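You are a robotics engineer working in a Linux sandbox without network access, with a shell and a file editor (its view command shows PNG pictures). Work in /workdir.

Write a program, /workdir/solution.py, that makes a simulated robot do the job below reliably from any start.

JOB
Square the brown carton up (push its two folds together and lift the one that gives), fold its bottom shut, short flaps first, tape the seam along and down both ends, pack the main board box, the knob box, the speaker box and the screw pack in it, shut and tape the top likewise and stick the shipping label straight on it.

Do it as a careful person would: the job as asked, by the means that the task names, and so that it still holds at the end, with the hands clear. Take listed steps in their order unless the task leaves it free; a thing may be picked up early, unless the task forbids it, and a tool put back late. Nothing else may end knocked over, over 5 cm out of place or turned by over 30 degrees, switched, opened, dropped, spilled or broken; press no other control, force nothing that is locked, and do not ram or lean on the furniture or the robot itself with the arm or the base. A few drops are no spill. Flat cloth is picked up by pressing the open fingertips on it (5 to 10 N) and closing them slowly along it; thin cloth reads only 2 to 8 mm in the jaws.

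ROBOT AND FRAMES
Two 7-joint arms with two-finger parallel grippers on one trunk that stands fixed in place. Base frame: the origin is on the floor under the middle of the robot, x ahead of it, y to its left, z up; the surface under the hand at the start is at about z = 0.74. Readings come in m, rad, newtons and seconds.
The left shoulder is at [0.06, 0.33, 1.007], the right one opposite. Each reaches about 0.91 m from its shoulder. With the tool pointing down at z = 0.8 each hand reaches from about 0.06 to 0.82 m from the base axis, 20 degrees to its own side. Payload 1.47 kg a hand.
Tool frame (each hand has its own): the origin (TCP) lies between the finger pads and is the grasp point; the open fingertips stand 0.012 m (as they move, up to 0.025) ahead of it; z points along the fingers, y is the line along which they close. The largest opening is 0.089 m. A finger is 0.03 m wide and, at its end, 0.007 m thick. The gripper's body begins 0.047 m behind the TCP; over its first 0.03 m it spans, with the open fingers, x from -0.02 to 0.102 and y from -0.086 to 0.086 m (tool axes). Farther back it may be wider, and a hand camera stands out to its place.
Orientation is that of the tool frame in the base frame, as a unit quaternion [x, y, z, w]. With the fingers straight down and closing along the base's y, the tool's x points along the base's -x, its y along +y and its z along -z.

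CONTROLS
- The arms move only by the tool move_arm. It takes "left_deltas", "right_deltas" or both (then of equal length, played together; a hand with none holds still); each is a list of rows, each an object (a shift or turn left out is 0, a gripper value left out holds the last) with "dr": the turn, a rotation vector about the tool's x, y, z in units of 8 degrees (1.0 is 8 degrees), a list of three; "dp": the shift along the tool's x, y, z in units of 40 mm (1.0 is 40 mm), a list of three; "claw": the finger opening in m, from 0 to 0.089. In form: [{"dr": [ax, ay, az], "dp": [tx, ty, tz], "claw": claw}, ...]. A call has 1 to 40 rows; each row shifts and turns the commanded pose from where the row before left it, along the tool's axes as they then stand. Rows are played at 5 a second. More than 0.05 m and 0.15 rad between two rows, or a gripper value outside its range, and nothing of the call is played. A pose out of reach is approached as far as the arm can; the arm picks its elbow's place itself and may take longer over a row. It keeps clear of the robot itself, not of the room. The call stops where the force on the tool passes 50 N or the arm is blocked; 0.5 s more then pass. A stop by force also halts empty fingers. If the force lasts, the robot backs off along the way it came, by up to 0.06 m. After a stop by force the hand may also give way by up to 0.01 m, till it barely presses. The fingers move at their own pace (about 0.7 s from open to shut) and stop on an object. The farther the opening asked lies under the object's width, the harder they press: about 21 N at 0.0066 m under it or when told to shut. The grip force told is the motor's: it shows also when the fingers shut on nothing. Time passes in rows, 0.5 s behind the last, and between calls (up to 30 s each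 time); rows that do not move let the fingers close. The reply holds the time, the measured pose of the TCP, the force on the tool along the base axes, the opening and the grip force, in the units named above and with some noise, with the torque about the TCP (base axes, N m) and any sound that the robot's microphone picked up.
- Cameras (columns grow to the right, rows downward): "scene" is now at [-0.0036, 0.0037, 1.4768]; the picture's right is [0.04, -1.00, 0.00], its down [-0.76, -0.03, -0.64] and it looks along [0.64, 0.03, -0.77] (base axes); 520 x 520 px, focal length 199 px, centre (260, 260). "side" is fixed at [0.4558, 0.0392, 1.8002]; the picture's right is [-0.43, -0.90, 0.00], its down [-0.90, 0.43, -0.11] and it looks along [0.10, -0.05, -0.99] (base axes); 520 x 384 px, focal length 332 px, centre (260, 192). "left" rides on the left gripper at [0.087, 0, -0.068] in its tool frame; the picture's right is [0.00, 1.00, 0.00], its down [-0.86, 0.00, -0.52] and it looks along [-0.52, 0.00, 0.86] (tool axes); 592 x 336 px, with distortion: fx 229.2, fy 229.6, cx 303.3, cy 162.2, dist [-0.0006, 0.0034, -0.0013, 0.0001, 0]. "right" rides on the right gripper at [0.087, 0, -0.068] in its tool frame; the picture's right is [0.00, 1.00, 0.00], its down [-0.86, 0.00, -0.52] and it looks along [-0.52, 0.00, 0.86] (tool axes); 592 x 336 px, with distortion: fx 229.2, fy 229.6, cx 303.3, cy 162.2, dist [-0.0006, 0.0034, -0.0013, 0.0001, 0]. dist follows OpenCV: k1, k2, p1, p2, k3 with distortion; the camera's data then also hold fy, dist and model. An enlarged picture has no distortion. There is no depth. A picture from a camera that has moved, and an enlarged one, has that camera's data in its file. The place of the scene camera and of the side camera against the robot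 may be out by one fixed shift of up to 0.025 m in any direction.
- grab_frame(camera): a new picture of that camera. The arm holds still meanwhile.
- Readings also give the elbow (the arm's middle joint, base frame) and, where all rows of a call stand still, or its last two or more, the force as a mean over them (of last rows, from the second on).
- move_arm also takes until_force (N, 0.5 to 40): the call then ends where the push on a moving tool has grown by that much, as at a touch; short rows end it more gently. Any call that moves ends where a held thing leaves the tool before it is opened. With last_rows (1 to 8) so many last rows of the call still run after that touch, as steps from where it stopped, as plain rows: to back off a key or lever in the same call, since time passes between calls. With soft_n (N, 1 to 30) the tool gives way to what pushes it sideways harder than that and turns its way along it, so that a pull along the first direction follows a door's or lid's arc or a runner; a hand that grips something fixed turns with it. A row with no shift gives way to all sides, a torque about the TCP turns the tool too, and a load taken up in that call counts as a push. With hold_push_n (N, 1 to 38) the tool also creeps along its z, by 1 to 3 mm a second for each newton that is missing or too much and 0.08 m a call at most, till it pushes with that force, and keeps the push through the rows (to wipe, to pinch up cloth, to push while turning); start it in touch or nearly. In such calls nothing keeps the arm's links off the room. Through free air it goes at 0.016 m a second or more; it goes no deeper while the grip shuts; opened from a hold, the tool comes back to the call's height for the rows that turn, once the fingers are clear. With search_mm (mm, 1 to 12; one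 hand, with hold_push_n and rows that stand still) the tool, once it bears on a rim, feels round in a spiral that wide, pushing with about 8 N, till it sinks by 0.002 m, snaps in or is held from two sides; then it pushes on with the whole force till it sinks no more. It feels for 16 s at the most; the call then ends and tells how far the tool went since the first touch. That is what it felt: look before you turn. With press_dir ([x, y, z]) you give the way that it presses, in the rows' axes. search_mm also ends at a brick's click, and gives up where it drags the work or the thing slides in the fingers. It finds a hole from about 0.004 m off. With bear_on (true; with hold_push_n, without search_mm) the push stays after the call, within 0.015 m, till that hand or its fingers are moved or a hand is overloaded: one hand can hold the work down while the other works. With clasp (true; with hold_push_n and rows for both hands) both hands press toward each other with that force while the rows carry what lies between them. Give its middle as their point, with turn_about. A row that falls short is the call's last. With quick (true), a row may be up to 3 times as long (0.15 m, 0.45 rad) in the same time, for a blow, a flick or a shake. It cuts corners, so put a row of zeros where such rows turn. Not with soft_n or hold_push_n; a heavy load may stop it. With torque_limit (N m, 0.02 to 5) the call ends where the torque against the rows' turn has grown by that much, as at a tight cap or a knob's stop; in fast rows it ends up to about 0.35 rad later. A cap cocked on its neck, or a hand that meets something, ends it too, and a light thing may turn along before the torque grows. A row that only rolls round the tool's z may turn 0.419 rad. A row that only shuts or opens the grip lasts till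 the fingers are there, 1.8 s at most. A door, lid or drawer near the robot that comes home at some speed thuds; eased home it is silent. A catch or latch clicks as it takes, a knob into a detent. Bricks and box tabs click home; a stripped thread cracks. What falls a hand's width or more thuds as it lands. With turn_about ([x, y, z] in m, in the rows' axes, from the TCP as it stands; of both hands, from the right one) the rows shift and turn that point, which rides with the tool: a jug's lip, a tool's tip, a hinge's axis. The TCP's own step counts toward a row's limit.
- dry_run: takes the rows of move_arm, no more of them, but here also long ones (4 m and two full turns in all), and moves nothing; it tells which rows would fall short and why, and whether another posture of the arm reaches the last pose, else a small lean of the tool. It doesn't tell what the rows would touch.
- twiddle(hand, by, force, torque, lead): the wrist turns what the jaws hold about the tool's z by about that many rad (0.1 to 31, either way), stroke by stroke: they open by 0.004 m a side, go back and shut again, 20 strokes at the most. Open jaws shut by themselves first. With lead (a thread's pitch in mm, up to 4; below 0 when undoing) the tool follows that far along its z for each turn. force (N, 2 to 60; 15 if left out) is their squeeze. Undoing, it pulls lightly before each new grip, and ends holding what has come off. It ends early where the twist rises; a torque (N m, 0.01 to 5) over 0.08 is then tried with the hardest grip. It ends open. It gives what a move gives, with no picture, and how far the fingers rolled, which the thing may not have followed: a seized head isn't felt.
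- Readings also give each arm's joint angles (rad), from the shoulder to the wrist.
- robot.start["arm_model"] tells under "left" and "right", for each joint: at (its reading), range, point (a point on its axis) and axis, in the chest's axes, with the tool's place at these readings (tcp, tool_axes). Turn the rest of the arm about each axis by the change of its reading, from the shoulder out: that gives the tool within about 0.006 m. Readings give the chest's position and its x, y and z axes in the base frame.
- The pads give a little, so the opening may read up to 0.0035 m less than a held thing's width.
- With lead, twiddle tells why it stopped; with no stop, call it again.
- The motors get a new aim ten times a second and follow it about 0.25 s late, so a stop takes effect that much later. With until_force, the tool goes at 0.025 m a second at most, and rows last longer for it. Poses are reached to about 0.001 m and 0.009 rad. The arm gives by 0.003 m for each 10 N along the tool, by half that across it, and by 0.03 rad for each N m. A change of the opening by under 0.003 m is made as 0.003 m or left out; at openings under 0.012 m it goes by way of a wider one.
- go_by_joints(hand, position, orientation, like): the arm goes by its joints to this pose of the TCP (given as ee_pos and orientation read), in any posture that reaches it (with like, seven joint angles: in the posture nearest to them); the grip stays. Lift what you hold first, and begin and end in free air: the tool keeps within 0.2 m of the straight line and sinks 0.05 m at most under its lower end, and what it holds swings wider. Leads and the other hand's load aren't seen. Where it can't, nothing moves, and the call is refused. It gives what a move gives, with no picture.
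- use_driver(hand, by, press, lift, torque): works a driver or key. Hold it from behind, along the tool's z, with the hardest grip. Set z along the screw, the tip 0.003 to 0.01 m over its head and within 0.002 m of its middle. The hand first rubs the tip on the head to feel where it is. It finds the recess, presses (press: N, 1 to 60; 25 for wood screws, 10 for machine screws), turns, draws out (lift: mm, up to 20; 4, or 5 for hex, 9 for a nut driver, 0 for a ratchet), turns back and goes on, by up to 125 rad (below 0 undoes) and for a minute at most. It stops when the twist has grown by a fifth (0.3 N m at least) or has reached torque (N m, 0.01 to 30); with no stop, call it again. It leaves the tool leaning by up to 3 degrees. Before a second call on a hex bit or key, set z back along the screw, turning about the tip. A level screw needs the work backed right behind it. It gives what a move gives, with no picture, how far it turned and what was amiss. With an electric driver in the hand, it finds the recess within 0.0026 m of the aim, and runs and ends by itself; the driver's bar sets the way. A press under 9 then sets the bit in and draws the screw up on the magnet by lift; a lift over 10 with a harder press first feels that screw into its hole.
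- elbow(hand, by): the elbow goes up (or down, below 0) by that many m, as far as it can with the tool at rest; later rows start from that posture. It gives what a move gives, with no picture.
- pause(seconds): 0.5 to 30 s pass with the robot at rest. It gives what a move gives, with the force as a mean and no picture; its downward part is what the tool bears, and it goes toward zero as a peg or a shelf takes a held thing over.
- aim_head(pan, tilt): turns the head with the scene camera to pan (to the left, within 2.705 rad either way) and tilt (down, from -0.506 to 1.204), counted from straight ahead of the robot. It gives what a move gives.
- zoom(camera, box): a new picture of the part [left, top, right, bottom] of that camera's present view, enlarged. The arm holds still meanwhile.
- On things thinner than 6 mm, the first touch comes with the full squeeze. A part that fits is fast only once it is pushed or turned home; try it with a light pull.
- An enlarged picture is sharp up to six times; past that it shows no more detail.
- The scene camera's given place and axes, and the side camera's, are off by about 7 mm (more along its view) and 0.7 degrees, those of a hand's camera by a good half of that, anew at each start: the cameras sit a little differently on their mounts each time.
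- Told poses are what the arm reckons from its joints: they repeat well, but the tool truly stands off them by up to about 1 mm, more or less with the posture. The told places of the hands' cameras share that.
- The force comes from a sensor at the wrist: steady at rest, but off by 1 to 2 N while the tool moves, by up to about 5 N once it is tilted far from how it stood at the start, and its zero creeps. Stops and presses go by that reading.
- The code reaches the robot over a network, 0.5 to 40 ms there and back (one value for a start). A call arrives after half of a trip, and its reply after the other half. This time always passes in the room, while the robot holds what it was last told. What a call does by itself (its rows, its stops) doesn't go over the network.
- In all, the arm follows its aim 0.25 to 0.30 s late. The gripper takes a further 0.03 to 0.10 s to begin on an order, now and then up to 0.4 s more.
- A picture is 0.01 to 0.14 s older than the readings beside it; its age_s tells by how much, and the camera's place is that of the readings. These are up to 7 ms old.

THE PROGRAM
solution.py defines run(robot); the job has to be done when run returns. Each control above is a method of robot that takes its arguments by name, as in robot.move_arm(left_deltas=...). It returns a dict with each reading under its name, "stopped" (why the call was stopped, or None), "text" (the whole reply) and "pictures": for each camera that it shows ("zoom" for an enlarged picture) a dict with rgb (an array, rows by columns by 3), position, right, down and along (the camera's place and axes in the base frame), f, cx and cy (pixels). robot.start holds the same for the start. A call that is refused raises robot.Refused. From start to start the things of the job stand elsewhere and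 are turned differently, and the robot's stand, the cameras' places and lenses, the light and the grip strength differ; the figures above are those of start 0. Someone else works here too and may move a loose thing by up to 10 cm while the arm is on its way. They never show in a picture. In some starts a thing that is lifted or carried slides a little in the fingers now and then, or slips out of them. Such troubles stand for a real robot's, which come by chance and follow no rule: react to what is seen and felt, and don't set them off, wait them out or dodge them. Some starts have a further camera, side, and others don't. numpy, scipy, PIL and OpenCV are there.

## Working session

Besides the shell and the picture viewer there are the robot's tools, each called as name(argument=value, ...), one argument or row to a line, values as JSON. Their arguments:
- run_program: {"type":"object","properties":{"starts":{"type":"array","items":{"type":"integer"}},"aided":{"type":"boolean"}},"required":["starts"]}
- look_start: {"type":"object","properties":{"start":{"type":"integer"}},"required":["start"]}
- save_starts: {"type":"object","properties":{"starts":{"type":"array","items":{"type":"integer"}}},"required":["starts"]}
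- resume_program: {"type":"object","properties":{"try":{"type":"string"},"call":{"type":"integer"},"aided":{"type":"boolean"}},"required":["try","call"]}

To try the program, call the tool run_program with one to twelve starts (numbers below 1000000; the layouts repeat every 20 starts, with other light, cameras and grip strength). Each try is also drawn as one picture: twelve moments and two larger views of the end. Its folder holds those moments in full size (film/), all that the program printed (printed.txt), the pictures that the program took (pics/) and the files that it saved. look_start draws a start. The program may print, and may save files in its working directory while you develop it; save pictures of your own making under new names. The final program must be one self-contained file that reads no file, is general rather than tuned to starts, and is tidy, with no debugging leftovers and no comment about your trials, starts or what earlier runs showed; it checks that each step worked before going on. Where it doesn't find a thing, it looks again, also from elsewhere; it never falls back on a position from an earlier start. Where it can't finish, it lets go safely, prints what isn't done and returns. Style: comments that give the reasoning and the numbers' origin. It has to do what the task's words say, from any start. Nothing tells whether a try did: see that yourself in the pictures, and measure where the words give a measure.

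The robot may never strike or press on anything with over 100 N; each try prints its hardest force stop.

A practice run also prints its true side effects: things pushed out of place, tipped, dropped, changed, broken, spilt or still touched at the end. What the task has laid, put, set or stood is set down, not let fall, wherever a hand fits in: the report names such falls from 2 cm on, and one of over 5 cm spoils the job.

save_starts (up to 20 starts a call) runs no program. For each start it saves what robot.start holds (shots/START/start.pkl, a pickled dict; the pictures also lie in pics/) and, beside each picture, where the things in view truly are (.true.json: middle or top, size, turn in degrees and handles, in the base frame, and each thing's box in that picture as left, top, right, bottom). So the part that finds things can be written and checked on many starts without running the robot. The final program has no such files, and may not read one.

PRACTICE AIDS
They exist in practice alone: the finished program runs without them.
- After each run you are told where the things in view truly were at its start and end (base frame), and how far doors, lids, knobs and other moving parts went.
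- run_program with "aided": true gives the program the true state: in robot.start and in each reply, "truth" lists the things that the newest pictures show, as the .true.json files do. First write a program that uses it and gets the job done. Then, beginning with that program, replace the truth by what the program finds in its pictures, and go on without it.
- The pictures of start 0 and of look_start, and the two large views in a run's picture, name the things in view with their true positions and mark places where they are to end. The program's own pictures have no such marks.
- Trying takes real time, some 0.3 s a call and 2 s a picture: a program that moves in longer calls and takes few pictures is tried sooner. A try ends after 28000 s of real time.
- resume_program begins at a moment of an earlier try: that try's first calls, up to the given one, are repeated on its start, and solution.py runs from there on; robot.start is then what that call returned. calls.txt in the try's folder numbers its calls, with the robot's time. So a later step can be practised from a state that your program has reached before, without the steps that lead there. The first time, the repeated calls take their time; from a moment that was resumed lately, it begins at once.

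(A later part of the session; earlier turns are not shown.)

```bash
cd /workdir/runs; grep -E "^(sunk|bite|lean|TROUB)" 047_start14/log.txt | sed -E 's/([0-9]\.[0-9]{4})[0-9]+/\1/g' | tr '\n' ';'; echo; for s in 1 2 5 6 8 12 13; do grep -E "^in hand|^taped" 045_start$s/log.txt | sed -E 's/array//g; s/ +/ /g; s/([0-9]\.[0-9]{2})[0-9]+/\1/g; s/[]()[]//g' | tr '\n' ';' | cut -c1-230; echo; done; for s in 2 12; do grep -E "roll|snap" 045_start$s/log.txt | sed -E 's/   roll //; s/ +/ /g; s/0\././g; s/[][]//g' | tr '\n' ';' | cut -c1-900; echo; done
```

```text
sunk left -0.0009;sunk right -0.0015;bite 15.0603 14.1196;lean 3.7686;
in hand -0.2, 0.7, 1.6, -0. , 1.4, -0.  0.80;taped 0.55 0.55 0.54 0.52 0.54 0.53 0.52 0.55 0.55 0.57 0.59 0.6 ;taped 0.72 0.74 0.7 ;taped 0.66 0.67;

in hand 1.2, 0.9, 1.2,  0.6, -0.8, 0.1 0.74;taped 0.6 0.56 0.56 0.56 0.59 0.57 0.57 0.59 0.59 0.59 0.62 0.59;taped 0.73 0.72 0.71;taped 0.7 0.74;

in hand  1.5, -0.7, 1.4,  0.1, -0.3, -1.5 0.78;taped 0.58 0.57 0.54 0.53 0.54 0.56 0.57 0.59 0.59 0.61 0.61 0.62;taped 0.69 0.68 0.69;taped 0.3 0.34;

in hand  0.8, -0.5, 3.1,  0.3, 0.7, -0.8 0.81;taped 0.54 0.55 0.5 0.5 0.51 0.54 0.51 0.56 0.56 0.57 0.57 0.61;taped 0.69 0.71 0.71;taped 0.52 0.57;

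in hand  2.9, -0.3, 1.3, -0.1, -0.7, 0.2 0.77;taped 0.6 0.59 0.54 0.56 0.55 0.56 0.55 0.56 0.57 0.6 0.61 0.6 ;taped 0.69 0.68 0.67;taped 0.28 0.33;

in hand 1.9, 0.4, 3.1, -0. , 0.5, -0.2 0.76;taped 0.61 0.6 0.59 0.59 0.58 0.59 0.6 0.59 0.62 0.64 0.63 0.64;taped 0.69 0.66 0.66;taped 0.31 0.33;

in hand  2.6, -0.9, -1.2,  0.2, -1.7, -0.2 0.73;taped 0.68 0.65 0.63 0.63 0.61 0.62 0.64 0.58 0.6 0.61 0.63 0.61;taped 0.83 0.89 0.92;taped 0.28 0.41;

-.133 -.062 9.  -.1;-.1302 -.062 9.  -.1;-.1275 -.062 9.  2.2;-.1253 -.062 9.  3.7;-.1242 -.0475 9.  4.1;-.1235 -.033 9.  4.1;-.1228 -.0185 9.  4.1;-.1221 -.004 9.  4.3;-.105 .0105 9.  6.3;-.075 .0103 4.5  8.5;-.04 .0107 .  7.6; . .0099 14.  3.8; . .0089 14.  6.4; .04 .0077 28.  7.6; .08 .0069 43.  6.5; .108 .0057 55.  6.6; .13 -.01 57.  .2; .1284 -.01 57.  1.0; .1269 -.01 57.  2.8; .1259 -.01 57.  3.6; .1253 -.0235 57.  3.9; .1248 -.037 57.  4.7; .1247 -.0505 57.  4.8; .1246 -.064 57.  4.7; !! call 210 move_arm 'heard: snap';

-.133 -.062 9.  -.2;-.1302 -.062 9.  .5;-.1275 -.062 9.  2.1;-.1252 -.062 9.  3.4;-.124 -.062 9.  4.1;-.1233 -.0475 9.  4.3;-.1227 -.033 9.  4.3;-.1222 -.0185 9.  4.5;-.1218 -.004 9.  4.6;-.105 .0105 9.  8.8;-.075 .0111 4.5  9.0;-.04 .0117 .  8.9; . .0112 14.  3.1; . .0101 14.  5.8; .04 .0087 28.  5.8; .08 .0072 43.  4.6; .08 .0059 43.  6.6; .108 .0047 55.  4.7; .108 .0032 55.  7.0; .13 -.01 57.  -.1; .1284 -.01 57.  .3; .1269 -.01 57.  2.5; .1258 -.01 57.  3.0; .1249 -.01 57.  4.0; .1244 -.0235 57.  4.4; .1242 -.037 57.  3.6; .1235 -.0505 57.  4.0; .1231 -.064 57.  4.4; !! call 200 move_arm 'heard: snap';
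```

```bash
cd /workdir; wc -l src/p*.py; ls runs | tail -5
```

```text
   155 src/p1.py
   292 src/p2.py
   278 src/p2_v2.py
   273 src/p3.py
   152 src/p4.py
   759 src/p5.py
   660 src/p5_v1.py
   662 src/p5_v2.py
    18 src/p6.py
  3249 total
045_start5
045_start6
045_start8
046_start1
047_start14
```

```bash
cd /workdir/src; cat p5.py
```

```text
# ---------------------------------------------------------------- hand poses at the carton

class Rim(NamedTuple):
    """A frame on the carton: m runs along the long walls, and h across them, to the right of m."""
    c: np.ndarray
    m: np.ndarray
    h: np.ndarray

    def at(self, m=0.0, h=0.0, z=0.0):
        return self.c + self.m * m + self.h * h + Z * z


def rim_of(spot, height):
    return Rim(vec(spot.x, spot.y, TABLE + height), heading(spot.yaw), heading(spot.yaw - 90))


def squeezing(rim, hand, angle, furthest=0):
    """Closed fingers on the flat carton's fold, when the end wall at the raised fold has come up by angle.

    The carton jams at its dead centre unless the fingers bear on the walls that do not turn: the left hand, which is the
    stop, on the lower one, and the right hand, leaning inward, on the upper one. Up to 32 degrees they squeeze with
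    about 13 N. Then the right hand slips under its end wall and goes round that wall's hinge, and the left hand leans out
    of the way of the other end wall. Both draw the carton to the right, over the place that it has left."""
    def by_angle(*values):
        return np.interp(angle, (32, 50, 88, 120), values)

    (c, s), slide = cs(angle), 0.073 * (1 - cs(max(angle, furthest))[0])
    if hand == 'left':
        m, z, lean = by_angle(0.107, 0.116, 0.116, 0.116), by_angle(0.0028, 0.006, 0.0105, 0.014), by_angle(12, 22, 38, 52)
    else:
        radius, lean = by_angle(0.171, 0.16, 0.16, 0.16), by_angle(-5, 35, 50, 50)
        m, z = -0.115 - radius * c, by_angle(-0.003, 0.002, 0.002, 0.002) + radius * s
    return placing((0, SIDE[hand] * 0.007, TIP), rim.at(m - slide, z=z), leaning(SIDE[hand] * rim.m, lean, rim.h))


def beside_fold(rim, hand):
    """Where a hand comes down before it squeezes, some 5 mm clear of the fold."""
    return squeezing(rim, hand, 2).shifted(rim.m * (0.016 if hand == 'left' else -0.019))


def folding(hinge, out, angle, lean, radius=0.068):
    """Closed fingers on the outside of a flap that is folded in by angle."""
    c, s = cs(angle)
    along, normal, R = Z * c - out * s, out * c + Z * s, leaning(out, lean, out)
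    nearest = (box(0.015, 0.007, (0,)) @ R.T @ normal).min()
    return placing((0, 0, TIP), hinge + along * radius + normal * (0.002 - nearest), R)


def side_pinch(rim, angle):
    """The long flap at +h, folded in by angle and held by its side edge, which leaves the space over the carton free."""
    c, s = cs(angle)
    along = Z * c - rim.h * s
    return Pose(rim.at(0.113, 0.091, -0.0015) + along * 0.068, frame(-rim.m * cs(65)[1] - along * cs(65)[0], -along))


def top_pinch(rim):
    """The upright long flap at -h, held from above."""
    return Pose(rim.at(h=-0.091, z=0.08), frame(-Z, -rim.m))


# The gun is held just behind its roll, where its weight twists the grip least. Its roller is 0.012 in radius.
GUN_GRASP, HANDLE, ROLLER = Pose(vec(-0.04, 0, 0.038), frame(-Z, X)), 0.021, vec(0.1415, -0.036, 0.029)


def taping(rim, m, z, lean):
    """The gun with its roller's axis at m and z, and its handle leant from upright toward +m."""
    c, s = cs(lean)
    return placing(ROLLER, rim.at(m, z=z), np.column_stack([-Z * c - rim.m * s, Z * s - rim.m * c, -rim.h]))


def label_pinch(point, ahead, pitch):
    """Fingertips at point, one over and one under a label that runs on along ahead."""
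    c, s = cs(pitch)
    return placing((0, 0, TIP), point, frame(ahead * c - Z * s, np.cross(ahead, Z)))


BESIDE = 0.036    # the leaflet shows the label on top, to one side of the seam


def rubbing(rim, m, h=BESIDE, z=0.028):
    return placing((0, 0, TIP), rim.at(m, h, z), leaning(unit(-rim.h - rim.m), 25, -rim.h))


def grasps(shape, tilts):
    """Ways to hold an item across its width, as the tool's poses in its frame. The fingers end 4 mm over the table."""
    alongs = (0, -0.012, 0.012) if shape.size[0] > 0.06 else (0,)
    for tilt in tilts:
        for turn in np.arange(0, 360, max(shape.period, 30)):
            for along in alongs:
                point = heading(turn) * along + Z * (0.015 + 0.012 * abs(cs(tilt)[1]))
                yield placing((0, 0, 0.012), point, leaning(heading(turn), tilt, heading(turn)))


# The hand fits only into the middle of the carton, its camera along the seam. So each item goes in there, at this
# m and h, and the long ones are then pushed aside to the last h. That puts all four side by side on the floor.
SLOTS = {'main board box': (-0.051, -0.008, -0.058), 'knob box': (0.051, -0.008, -0.063),
         'speaker box': (-0.036, 0.011, None), 'screw pack': (0.036, 0.011, None)}
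INSIDE, OVER = vec(LONG, WIDE) - 0.004, 0.197    # lifted by OVER from the floor, an item passes over the flaps


# ---------------------------------------------------------------- the job

class Job:
    """Every step looks first and checks last, and can be begun again after let_go."""

    def __init__(self, robot):
        self.bot = Bot(robot)
        self.scene = Scene(self.bot)
        self.height = UPENDED    # of the rim that is uppermost
        self.across = self.along = None       # the carton's two work spots
        self.gun_home = self.gun_rest = None  # where the gun was first taken, and where it waits meanwhile
        self.packed = set()

    def steps(self):
        closing = [('fold the short flaps of the %s in', self.fold_short_flaps),
                   ('fold one long flap of the %s in', self.fold_far_flap),
                   ('turn the seam of the %s toward the robot', lambda: self.swing(self.along)),
                   ('fold the other long flap of the %s in', self.fold_last_flap),
                   ('tape the %s', self.tape)]
        return [('find the things', self.look_round),
                ('make room', self.make_room),
                ('square the carton up', self.square_up),
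                ('stand it on its head', self.tip_up),
                *[(what % 'bottom', step) for what, step in closing],
                ('put the tape gun down', lambda: self.put_gun(self.gun_rest or self.gun_home)),
                ('turn the carton over', self.turn_over),
                *[('pack the ' + name, lambda name=name: self.pack(name)) for name in SLOTS],
                *[(what % 'top', step) for what, step in closing],
                ('put the tape gun back', lambda: self.put_gun(self.gun_home)),
                ('peel the label off', self.peel_label),
                ('lay the label on', self.lay_label),
                ('rub the label down', self.rub_label)]

    def look_round(self):
        """The work spots lie where both arms work well, far enough from the table's edge to carry the carton, and
        far enough from the label feeder for the left hand to come down between them."""
        self.scene.survey()
        edge = next(x for x in np.arange(0.1, 0.6, 0.005) if self.scene.margin((x, -0.15)) > 0)
        feeder = self.scene.spots['label'].pose.carries(np.vstack(LABEL.parts + LABEL.bulk))
        x = max(0.5, edge + 0.11)
        self.across = Spot(max(0.47, edge + 0.075), -0.135, 90)
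        self.along = Spot(x, max(min([-0.165, *feeder[feeder[:, 0] < x + 0.12, 1] - 0.275]), -0.2), 180)

    # ------------------------------------------------------------ taking and setting down

    def is_easy(self, hand, *paths):
        return all(self.bot.plan(hand, path)[1].min() < 2 for path in paths)

    def room(self, name, at, width):
        """How near the hand comes to other things when it goes down on this one."""
        return gap(hand_outline(width + 0.014), [at.backed(0.13), at], self.bot.obstacles(name))

    def take(self, hand, name, grasp, width, way=()):
        """Grips a thing on the table and lifts it, after a last look with the hand's camera."""
        bot, scene = self.bot, self.scene
        shape, spot = scene.shapes[name], scene.spots[name]
        bot.reach(hand, spot.pose.then(grasp).backed(0.13), spot.pose.then(grasp), *way)
        bot.grip(hand, 0.089)
        bot.move(**{hand: spot.pose.then(grasp).backed(0.05)}, step=0.025)
        expect(scene.look(name, shape, spot, 0.02, hand, 10), 'the %s is not where it was' % name)
        if shape.period < 30:
            scene.note(name, shape, scene.spots[name]._replace(yaw=spot.yaw))
        expect(scene.spots[name].matches(spot, 0.012, 10), 'the %s has been moved' % name)
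        at = scene.spots[name].pose.then(grasp)
        bot.sync(hand)
        bot.move(**{hand: at.backed(0.045)}, claw=width + 0.014, rest=3)
        bot.touch(hand, at, 6)
        expect(np.linalg.norm(bot.pose(hand).p - at.p) < 0.004, 'the fingers met something at the ' + name)
        expect(abs(bot.grip(hand, 0) - width) < 0.005, 'the fingers missed the ' + name)
        bot.held[hand] = Hold(name, grasp, width, np.vstack(shape.parts + shape.bulk))
        del bot.solids[name]
        if name == 'gun':
            self.gun_home = self.gun_home or scene.spots[name]
        swerve = max([0 * X] + [0.02 * heading(a) for a in range(0, 360, 45)],    # from under the label's overhang
                     key=lambda by: min(gap(bot.outline(hand), [at.raised(0.04).shifted(by)], bot.solids['label']), 0.008))
        bot.move(**{hand: [at.raised(0.01), at.raised(0.035).shifted(swerve), at.raised(0.1).shifted(swerve)]}, step=0.015)

    def set_down(self, hand, spot, floor=0.0, over=0.1, slowly=0.025, stack=0.015):
        """Lowers what the hand holds till it stands, no higher than stack over the floor, lets go and backs off."""
        bot, scene = self.bot, self.scene
        name, grasp, width, _ = bot.held[hand]
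        at = spot.pose.raised(floor).then(grasp)
        bot.reach(hand, at.raised(over), at)
        bot.move(**{hand: at.raised(slowly)}, step=0.02, rest=1)
        bot.touch(hand, at.raised(-0.012), 4)
        if bot.pose(hand).p[2] - at.p[2] > stack:
            bot.move(**{hand: at.raised(over)}, step=0.02)
            raise Stuck('the %s came down on something' % name)
        del bot.held[hand]
        scene.note(name, scene.shapes[name], spot)
        bot.grip(hand, width + 0.01)
        bot.sync(hand)
        bot.leave(**{hand: Z * (0.032 if floor else over)})

    def put_gun(self, spot):
        bot, scene = self.bot, self.scene
        if 'right' not in bot.held:
            scene.locate('gun')
            if scene.spots['gun'].matches(spot, 0.012, 10):
                return
            self.take('right', 'gun', GUN_GRASP, HANDLE)
        self.set_down('right', spot)
        bot.park('right')
        scene.locate('gun')
        expect(scene.spots['gun'].matches(spot, 0.025, 15), 'the gun does not lie where it should')

    def let_go(self, keep=()):
        """Puts back what the hands hold, and takes them out of the way."""
        bot, scene = self.bot, self.scene
        bot.sync(*HANDS)
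        for hand in HANDS * 2:
            try:
                if hand not in bot.held and rows_between(bot.pose(hand), PARK[hand], 0.01, 0.05) > 1:
                    bot.grip(hand, min(bot.opening(hand) + 0.008, 0.089))
                    bot.leave(**{hand: -0.03 * bot.pose(hand).R[:, 2]})
                above = bot.pose(hand).raised(np.clip(TABLE + 0.3 - bot.pose(hand).p[2], 0, 0.22))
                bot.play(bot.rows({hand: [above]}, 0.03, 0.1))    # as far as the arm reaches
                bot.sync(hand)
                if hand in bot.held and bot.held[hand].name not in keep:
                    self.set_down(hand, scene.spots[bot.held[hand].name])
                bot.park(hand)
            except (Stuck, bot.robot.Refused) as trouble:
                print('The %s hand could not get clear: %s' % (hand, trouble))
                bot.sync(hand)
        while bot.lost:
            name, pose = bot.lost.popitem()
            scene.note(name, scene.shapes[name], spot_of(pose))
            scene.fallen.add(name)

    # ------------------------------------------------------------ making room

    def squeeze_room(self, hand, u, solids):
        """How near a hand comes to the solids when it squares the carton, working u off the fold's middle."""
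        rim = rim_of(self.scene.spots['carton'], 0)
        rim = rim._replace(c=rim.at(h=u))
        first = beside_fold(rim, hand)
        return gap(hand_outline(0), [first.raised(0.1), first] + [squeezing(rim, hand, a) for a in range(10, 121, 10)], solids)

    def squeeze_place(self):
        solids = self.bot.obstacles('carton')
        return max((0, -0.015, 0.015, -0.03, 0.03),
                   key=lambda u: min([0.012] + [self.squeeze_room(hand, u, solids) for hand in HANDS]))

    def hinders(self, shape, spot):
        """Whether a thing at this spot would be in the way of squaring the carton or of the work on it."""
        zone = Solid(Spot(self.along.x + 0.04, self.along.y, 0), (0.46, 0.36, 0.1))
        if zone.distance(spot.pose.carries(np.vstack(shape.parts + shape.bulk))).min() < 0:
            return True
        flat = self.scene.shapes['carton'] is FLAT
        return flat and min(self.squeeze_room(hand, self.squeeze_place(), shape.solids(spot)) for hand in HANDS) < 0.006

    def make_room(self):
        scene = self.scene
        scene.locate('carton', turn=45)
        for name in ITEMS:
            scene.locate(name)
            if self.hinders(scene.shapes[name], scene.spots[name]):
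                self.move_aside(name)
        scene.locate('gun')
        spot = self.gun_home or scene.spots['gun']
        if self.hinders(GUN, scene.spots['gun']):
            aside = [spot._replace(y=spot.y - dy) for dy in np.arange(0.03, 0.16, 0.01)]
            self.gun_rest = next((s for s in aside if not self.hinders(GUN, s._replace(y=s.y + 0.01))), aside[-1])
            self.put_gun(self.gun_rest)

    def move_aside(self, name):
        """Sets an item on a free spot that the left hand reaches with ease."""
        shape, spot = self.scene.shapes[name], self.scene.spots[name]
        width = shape.size[1]
        others, corners = self.bot.obstacles(name), np.vstack(shape.parts)
        places = sorted(block(np.arange(0.3, 0.7, 0.02), np.arange(0.08, 0.42, 0.02), (0,)),
                        key=lambda p: math.dist(p[:2], (0.5, 0.2)))
        free = [s for p in places for s in (Spot(*p[:2], yaw) for yaw in (0, 90, 180, 270))
                if self.scene.margin(s) > shape.size[0] / 2 + 0.015 and gap(corners, [s.pose], others) > 0.03]
        free = [s for s in free[:60] if not self.hinders(shape, s)]
        rooms = [(self.room(name, spot.pose.then(g), width), g) for g in grasps(shape, (0, 15, -15, 28, -28, 40, -40))]
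        for room, grasp in sorted(rooms, key=lambda pair: -min(pair[0], 0.004)):
            at = spot.pose.then(grasp)
            for hand in HANDS if room > -0.003 else ():
                if self.is_easy(hand, [at.backed(0.13), at]):
                    for target in free[:12]:
                        to = target.pose.then(grasp)
                        if self.room(name, to, width) > 0.01 and self.is_easy(hand, [to.raised(0.1), to]):
                            self.take(hand, name, grasp, width)
< truncated lines 286-493 >
...grip('left', 0.03)
        bot.leave(left=rim.m * 0.06)
        bot.leave(left=Z * 0.08)

    def fold_last_flap(self):
        """The left hand pins its flap, and with it the carton, while the right hand folds the other."""
        bot = self.bot
        self.swing(self.along)
        rim = rim_of(self.scene.spots['carton'], self.height)

        def way(hand, *angles):
            return [folding(rim.at(h=SIDE[hand] * 0.091), SIDE[hand] * rim.h, a, 25, 0.069 - 0.003 * SIDE[hand]) for a in angles]

        first = {'left': way('left', 25)[0], 'right': way('right', -15)[0]}
        self.approach(**{h: [first[h].raised(0.07), first[h]] + way(h, 60, 94) for h in HANDS})
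        bot.move(**{h: [first[h].raised(0.06), first[h]] for h in HANDS}, step=0.015, claw=0)
        bot.move(left=way('left', *range(34, 95, 10)), step=0.006)
        bot.press('left', 14)
        print('left', bot.pose('left').p[2] - way('left', 90)[0].p[2])
        expect(bot.pose('left').p[2] - way('left', 90)[0].p[2] < 0.008, 'a long flap does not go down')
        bot.move(right=way('right', *range(-6, 95, 10)), step=0.008, rest=3)
        print('right', bot.pose('right').p[2] - way('right', 90)[0].p[2], bot.force('right'))
        bot.call('pause', seconds=6)
        bot.sync('left')
        bot.move(**{h: way(h, 80, 65, 50, 35) for h in HANDS}, step=0.01)
        bot.leave(left=Z * 0.06, right=Z * 0.06)

    def tape(self):
        bot, scene = self.bot, self.scene
        bot.park('right')
        rim = self.see_carton()
        scene.locate('gun')
        seam = placing((0, 0, fingertip(0.07)), rim.at(0.075, z=0.005), frame(-Z, rim.m))
        self.approach(left=[seam.raised(0.1), seam, self.side_pin(rim).raised(0.02)])
        bot.grip('left', 0.07)
        bot.move(left=seam, step=0.01)
        bot.press('left', 14)
        print('seam', bot.pose('left').p[2] - seam.p[2])
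        expect(bot.pose('left').p[2] - seam.p[2] < 0.005, 'the flaps do not lie flat')
        rim = self.see_carton(shut=True, hands=())
        self.take('right', 'gun', GUN_GRASP, HANDLE)
        self.run_gun(rim)
        bot.sync('left')
        bot.leave(left=Z * 0.1)
        bot.park('left')
        rim = self.see_carton(shut=True)
        expect(self.taped(rim, np.linspace(-0.11, 0.11, 12), (0.002,)), 'the tape does not cover the seam')
        expect(self.taped(rim, (LONG,), (-0.012, -0.022, -0.032)), 'the tape does not run down the near end')

    def taped(self, rim, ms, zs):
        """Whether the head sees tape on both sides of the seam's line there. It is much redder than the card beside it."""
        points = np.array([[rim.at(m, h, z) for h in (-0.05, -0.008, 0.008, 0.05)] for m in ms for z in zs])
        view = self.scene.view('scene', rim.at() + box(0.15, 0.15, 0.1))
        red = sample(view.colours, view.project(points))[..., 0]
        print('taped', (red[:, 1:3].min(1) - np.median(red[:, ::3])).round(2))
        return (red[:, 1:3] - np.median(red[:, ::3]) > 0.4 * (ORANGE - BROWN)[0]).all()

    @staticmethod
    def side_pin(rim):
        """Closed fingers on the left flap, clear of the gun's way."""
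        R = leaning(rim.h, 35, rim.m)
        return placing((0, -0.007 * np.sign(R[2, 1]), TIP), rim.at(0.03, 0.068, 0.002), R)

    def run_gun(self, rim):
        """Rolls up the far end, along the seam and down the near end. Tape sticks where the roller bears with 3 N.

        At the far end the gun leans as little as the leaflet behind it allows, since its side plate would meet the rim.
        It stays near upright while the left hand is ahead of it. For the near end it leans 57 degrees: with less the
        side plate meets the rim again, with more the handle comes near the robot."""
        bot, corners = self.bot, self.bot.held['right'].corners

        def tool(m, z, lean):
            return taping(rim, m, z, lean).then(GUN_GRASP)

        def before_leaflet(*place):
            x, _, z = self.scene.spots['leaflet'].pose.inverse().then(taping(rim, *place)).carries(corners).T
            return (SLOPE * z - x).min()

        low, far = next((w for w in ((-0.062, 9), (-0.05, 13)) if before_leaflet(-0.142, *w) > 0.01), (-0.04, 16))
        aside = [tool(-0.1, 0.1, lean).shifted(-0.15 * rim.h) for lean in (57, far)]
        bot.reach('right', *aside, tool(-0.142, 0.04, far), tool(-0.13, low, far), tool(-0.117, 0.012, far),
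                  tool(-0.04, 0.012, 0), tool(0.13, 0.012, 57), tool(0.125, -0.065, 57), tool(0.24, -0.06, 8))
        zeros = []    # the force reading shifts with the hand's tilt
        for pose in aside:
            bot.move(right=pose, rest=5)
            zeros.append(bot.force('right'))
        self.scene.in_hand('right')
        bot.sync('right')

        def bear(face, want, lean, m, z, tries=3):
            """Rolls on to m and z, and from there in or out till the roller bears on the face with about want."""
            normal = vec(face @ rim.m, face[2])
            zero = zeros[1] + (zeros[0] - zeros[1]) * (lean - far) / (57 - far)
            # Hand and grip give about 1 mm for each N across the gun, and far less along it.
            give = 0.0003 + 0.0005 * (normal @ vec(-cs(lean)[0], cs(lean)[1])) ** 2
            for _ in range(tries):
                bot.move(right=tool(m, z, lean), step=0.005, turn=0.05, rest=3)
                force = (bot.force('right') - zero) @ face
                print('   roll', np.round((m, z, lean), 4), round(force, 1))
                m, z = vec(m, z) + normal * np.clip(force - want, -3.5, 3.5) * give
                if 0.7 * want < force < 1.5 * want:
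                    break
            expect(2 < force < 20, 'the roller does not bear on the carton as it should')
            return m, z

        bot.move(right=[tool(-0.145, 0.04, far), tool(-0.142, low, far)], step=0.02)
        bot.heard, m = '', -0.133
        for z in np.linspace(low, -0.004, 5):
            m, _ = bear(-rim.m, 5, far, m, z, 8 if z == low else 3)
        bot.move(right=[tool(-LONG + 0.002 + (m + LONG - 0.002) * cs(a)[0], 0.011 * cs(a)[1], far) for a in (0, 30, 60, 90)],
                 step=0.005)
        z = 0.0105
        for m, lean in ((-0.105, far), (-0.075, far / 2), (-0.04, 0), (0, 14), (0.04, 28), (0.08, 43), (0.108, 55)):
            _, z = bear(Z, 7, lean, m, z - 0.001 * (m >= 0), 5)
            if lean == 0:    # from here on the tape holds the flaps, and the left hand makes way
                pin = self.side_pin(rim)
                bot.sync('left')
                bot.leave(left=Z * 0.025)
                bot.grip('left', 0)
                bot.move(left=pin.raised(0.015))
                bot.move(left=pin, step=0.005)
                bot.press('left', 18)
        # The leaning gun would spring back onto the top rather than round the corner, so it runs out past it.
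        bot.move(right=[tool(m, z, 57) for m, z in ((0.122, z + 0.002), (0.139, z + 0.002), (0.137, -0.008))], step=0.005)
        m = 0.13
        for z in np.linspace(-0.01, -0.064, 5):
            m, _ = bear(rim.m, 5, 57, m, z, 8 if z > -0.02 else 3)
        # Drawn away and stood up, the gun brings its blade onto the tape.
        bot.move(right=[tool(m, -0.06, lean) for m, lean in ((0.14, 52), (0.16, 42), (0.2, 22), (0.22, 15), (0.245, 8))],
                 step=0.007, turn=0.06)
        bot.move(right=[tool(0.19, 0.03, 8), aside[1]])
        expect('snap' in bot.heard, 'the tape was not cut')

    # ------------------------------------------------------------ packing

    def way_in(self, name):
        """A grasp that suits both the table and the item's slot, the slot, and the hand's way there; or None."""
        shape, spot, carton = self.scene.shapes[name], self.scene.spots[name], self.scene.spots['carton']
        width, place = shape.size[1], rim_of(carton, 0).at(*SLOTS[name][:2])
        for grasp in grasps(shape, (0, 10, -10)):
            at = spot.pose.then(grasp)
            for turn in np.arange(0, 360, max(shape.period, 30)) if self.room(name, at, width) > 0.002 else ():
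                slot = Spot(*place[:2], carton.yaw + turn)
                to = slot.pose.raised(FLOOR).then(grasp)
                way = [at.raised(FLOOR + OVER), to.raised(OVER), to]
                spread = abs(carton.pose.inverse().then(to).carries(hand_outline(width + 0.01))).max(0)
                if (spread[:2] < INSIDE - 0.004).all() and self.is_easy('left', [at.backed(0.13), at] + way):
                    return grasp, slot, way

    def pack(self, name):
        bot, scene = self.bot, self.scene
        bot.park(*HANDS)
        self.swing(self.across)
        if name in self.packed or name in scene.fallen and self.contains(name):
            bot.solids.pop(name, None)
            return
        bot.park(*HANDS)
        scene.locate(name)
        plan = self.way_in(name)
        if not plan:
            self.swing(self.across._replace(y=self.across.y - 0.08))
            bot.park('right')
            self.move_aside(name)
            self.swing(self.across)
            bot.park('right')
            plan = self.way_in(name)
        expect(plan, 'the %s cannot be taken' % name)
        (grasp, slot, way), (_, width, height) = plan, scene.shapes[name].size
        self.take('left', name, grasp, width, way)
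        bot.move(left=way[0], step=0.03)
        self.approach(left=way[1:])
        self.set_down('left', slot, FLOOR, OVER, OVER - 0.01, UPRIGHT - FLOOR - height - 0.02)
        self.packed.add(name)
        del bot.solids[name]
        if SLOTS[name][2]:
            self.push_aside(width, *SLOTS[name])
        bot.leave(left=Z * (way[1].p[2] - bot.aim['left'].p[2]))
        self.contains(name)

    def push_aside(self, width, m, h, aside):
        """Slides an item toward the long wall with closed fingers, as far as nothing is in the way."""
        bot, rim = self.bot, rim_of(self.scene.spots['carton'], FLOOR)
        R = frame(-Z, -np.sign(m) * rim.m)
        start, end = (placing((0, 0, TIP), rim.at(np.sign(m) * 0.046, middle + width / 2 + reach, 0.005), R)
                      for middle, reach in ((h, 0.014), (aside, 0.009)))
        bot.grip('left', 0)
        bot.move(left=start.raised(max(bot.aim['left'].p[2] - start.p[2], 0.032)), step=0.01)
        if not (bot.touch('left', start, 4) and bot.touch('left', start, 7)):
            bot.touch('left', end, 8)
            bot.move(left=bot.aim['left'].shifted(0.015 * rim.h), step=0.006)

    def contains(self, name):
        """Looks into the carton from above: do the things on its floor cover as much as with this item?"""
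        scene, areas = self.scene, [np.prod(ITEMS[n].size[:2]) for n in list(SLOTS)[:list(SLOTS).index(name) + 1]]
        scene.overlook('left', scene.spots['carton'], 0.38)
        steps = [np.arange(-half, half, 0.002) for half in INSIDE]
        points = scene.spots['carton'].pose.carries(block(*steps, (FLOOR + 0.028,))).reshape(len(steps[0]), -1, 3)
        view = scene.view('left', points.reshape(-1, 3))
        colours = cv2.blur(sample(view.colours, view.project(points)), (3, 3))
        red, green, _ = (colours - np.median(colours, (0, 1))).transpose(2, 0, 1)    # card in the shade is only redder
        covered = cv2.morphologyEx(np.uint8(np.maximum(-red, abs(green)) > 0.2), cv2.MORPH_OPEN, np.ones((5, 5)))
        print('contains', name, covered.sum() * 0.04, sum(areas) * 1e4)
        return covered.sum() * 0.002 ** 2 > sum(areas) - 0.4 * areas[-1]

    # ------------------------------------------------------------ the label

    def peel_label(self):
        """Pinches the label's overhang and draws it off the feeder toward its front."""
        bot, scene = self.bot, self.scene
        if 'left' not in bot.held:
            scene.locate('label', turn=30)
            scene.overlook('left', scene.spots['label'])
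            expect(scene.look('label', LABEL, scene.spots['label'], 0.03, 'left', 10), 'the label has been moved')
            label = scene.spots['label'].pose
            edge, ahead = label.carries((-0.057, 0, 0.075)), label.R[:, 0]
            before, pinch, *pull = [label_pinch(edge + ahead * x + Z * z, ahead, 25) for x, z in (
                (-0.02, 0.012), (0.012, -0.003), (-0.01, 0.004), (-0.1, 0.02), (-0.1, 0.15))]
            bot.reach('left', before.backed(0.03).raised(0.08), before, pinch, *pull)
            bot.move(left=before, step=0.02, claw=0.025, rest=2)
            expect(scene.stands('label', 0.012, 6), 'the label has been moved')
            bot.move(left=pinch, step=0.006, rest=2)
            bot.grip('left', 0)
            bot.held['left'] = Hold('label', label.inverse().then(pinch), 0, LABEL.parts[0])
            bot.move(left=pull[:2], step=0.006)
            bot.move(left=pull[2], step=0.02)
        if scene.stands('label', 0.012, 6):
            del bot.held['left']
            raise Stuck('the label stayed on the feeder')

    def lay_label(self):
        """The label droops, so it is lowered on an arc about the place for its far edge, and dabbed on there."""
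        bot = self.bot
        if 'left' not in bot.held:
            return
        rim = self.see_carton(shut=True)
        arc = [label_pinch(rim.at(-0.057 + 0.103 * cs(angle)[0], BESIDE, 0.0025 + 0.103 * cs(angle)[1]), -rim.m, pitch)
               for angle, pitch in ((36, 20), (28, 20), (20, 26), (13, 33), (8, 40))]
        away = [arc[-1].shifted(rim.m * 0.036 + Z * 0.01), arc[-1].shifted(rim.m * 0.05 + rim.h * 0.15 + Z * 0.1)]
        self.approach(left=[arc[0].raised(0.04), *arc, *away], right=[rubbing(rim, -0.03, -0.12, 0.12), rubbing(rim, -0.025)])
        bot.grip('right', 0)
        bot.move(left=arc, step=0.006, rest=2)
        bot.move(right=rubbing(rim, -0.025))
        bot.touch('right', rubbing(rim, -0.025, z=-0.01), 8)
        del bot.held['left']
        bot.move(left=arc[-1].raised(0.004), claw=0.008, rest=3)
        bot.move(left=away[0], step=0.004)
        bot.move(left=away[1], step=0.03)
        bot.sync('right')
        bot.leave(right=Z * 0.06)

    def rub_label(self):
        bot, scene = self.bot, self.scene
        bot.park('left')
        rim = rim_of(scene.spots['carton'], UPRIGHT)
        bot.reach('right', rubbing(rim, 0, z=0.06), rubbing(rim, 0))
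        bot.grip('right', 0)
        for m in (0, 0.025, 0.045, -0.045):
            bot.move(right=rubbing(rim, m))
            expect(bot.touch('right', rubbing(rim, m, z=-0.01), 8), 'the fingers do not meet the carton')
            bot.leave(right=Z * 0.02)
        bot.leave(right=Z * 0.08)
        bot.park('right')
        rim, yaw = self.see_carton(shut=True), scene.spots['carton'].yaw
        meant = Spot(*rim.at(h=BESIDE)[:2], yaw)
        pose, share = scene.view_of(STUCK_LABEL, meant, 0.03).fit(STUCK_LABEL, meant.pose)
        print('label', moved_by(meant.pose.inverse().then(pose)), share)
        expect(share > 0.5 and spot_of(pose).matches(meant, 0.02, 5), 'the label does not lie straight on the carton')
```

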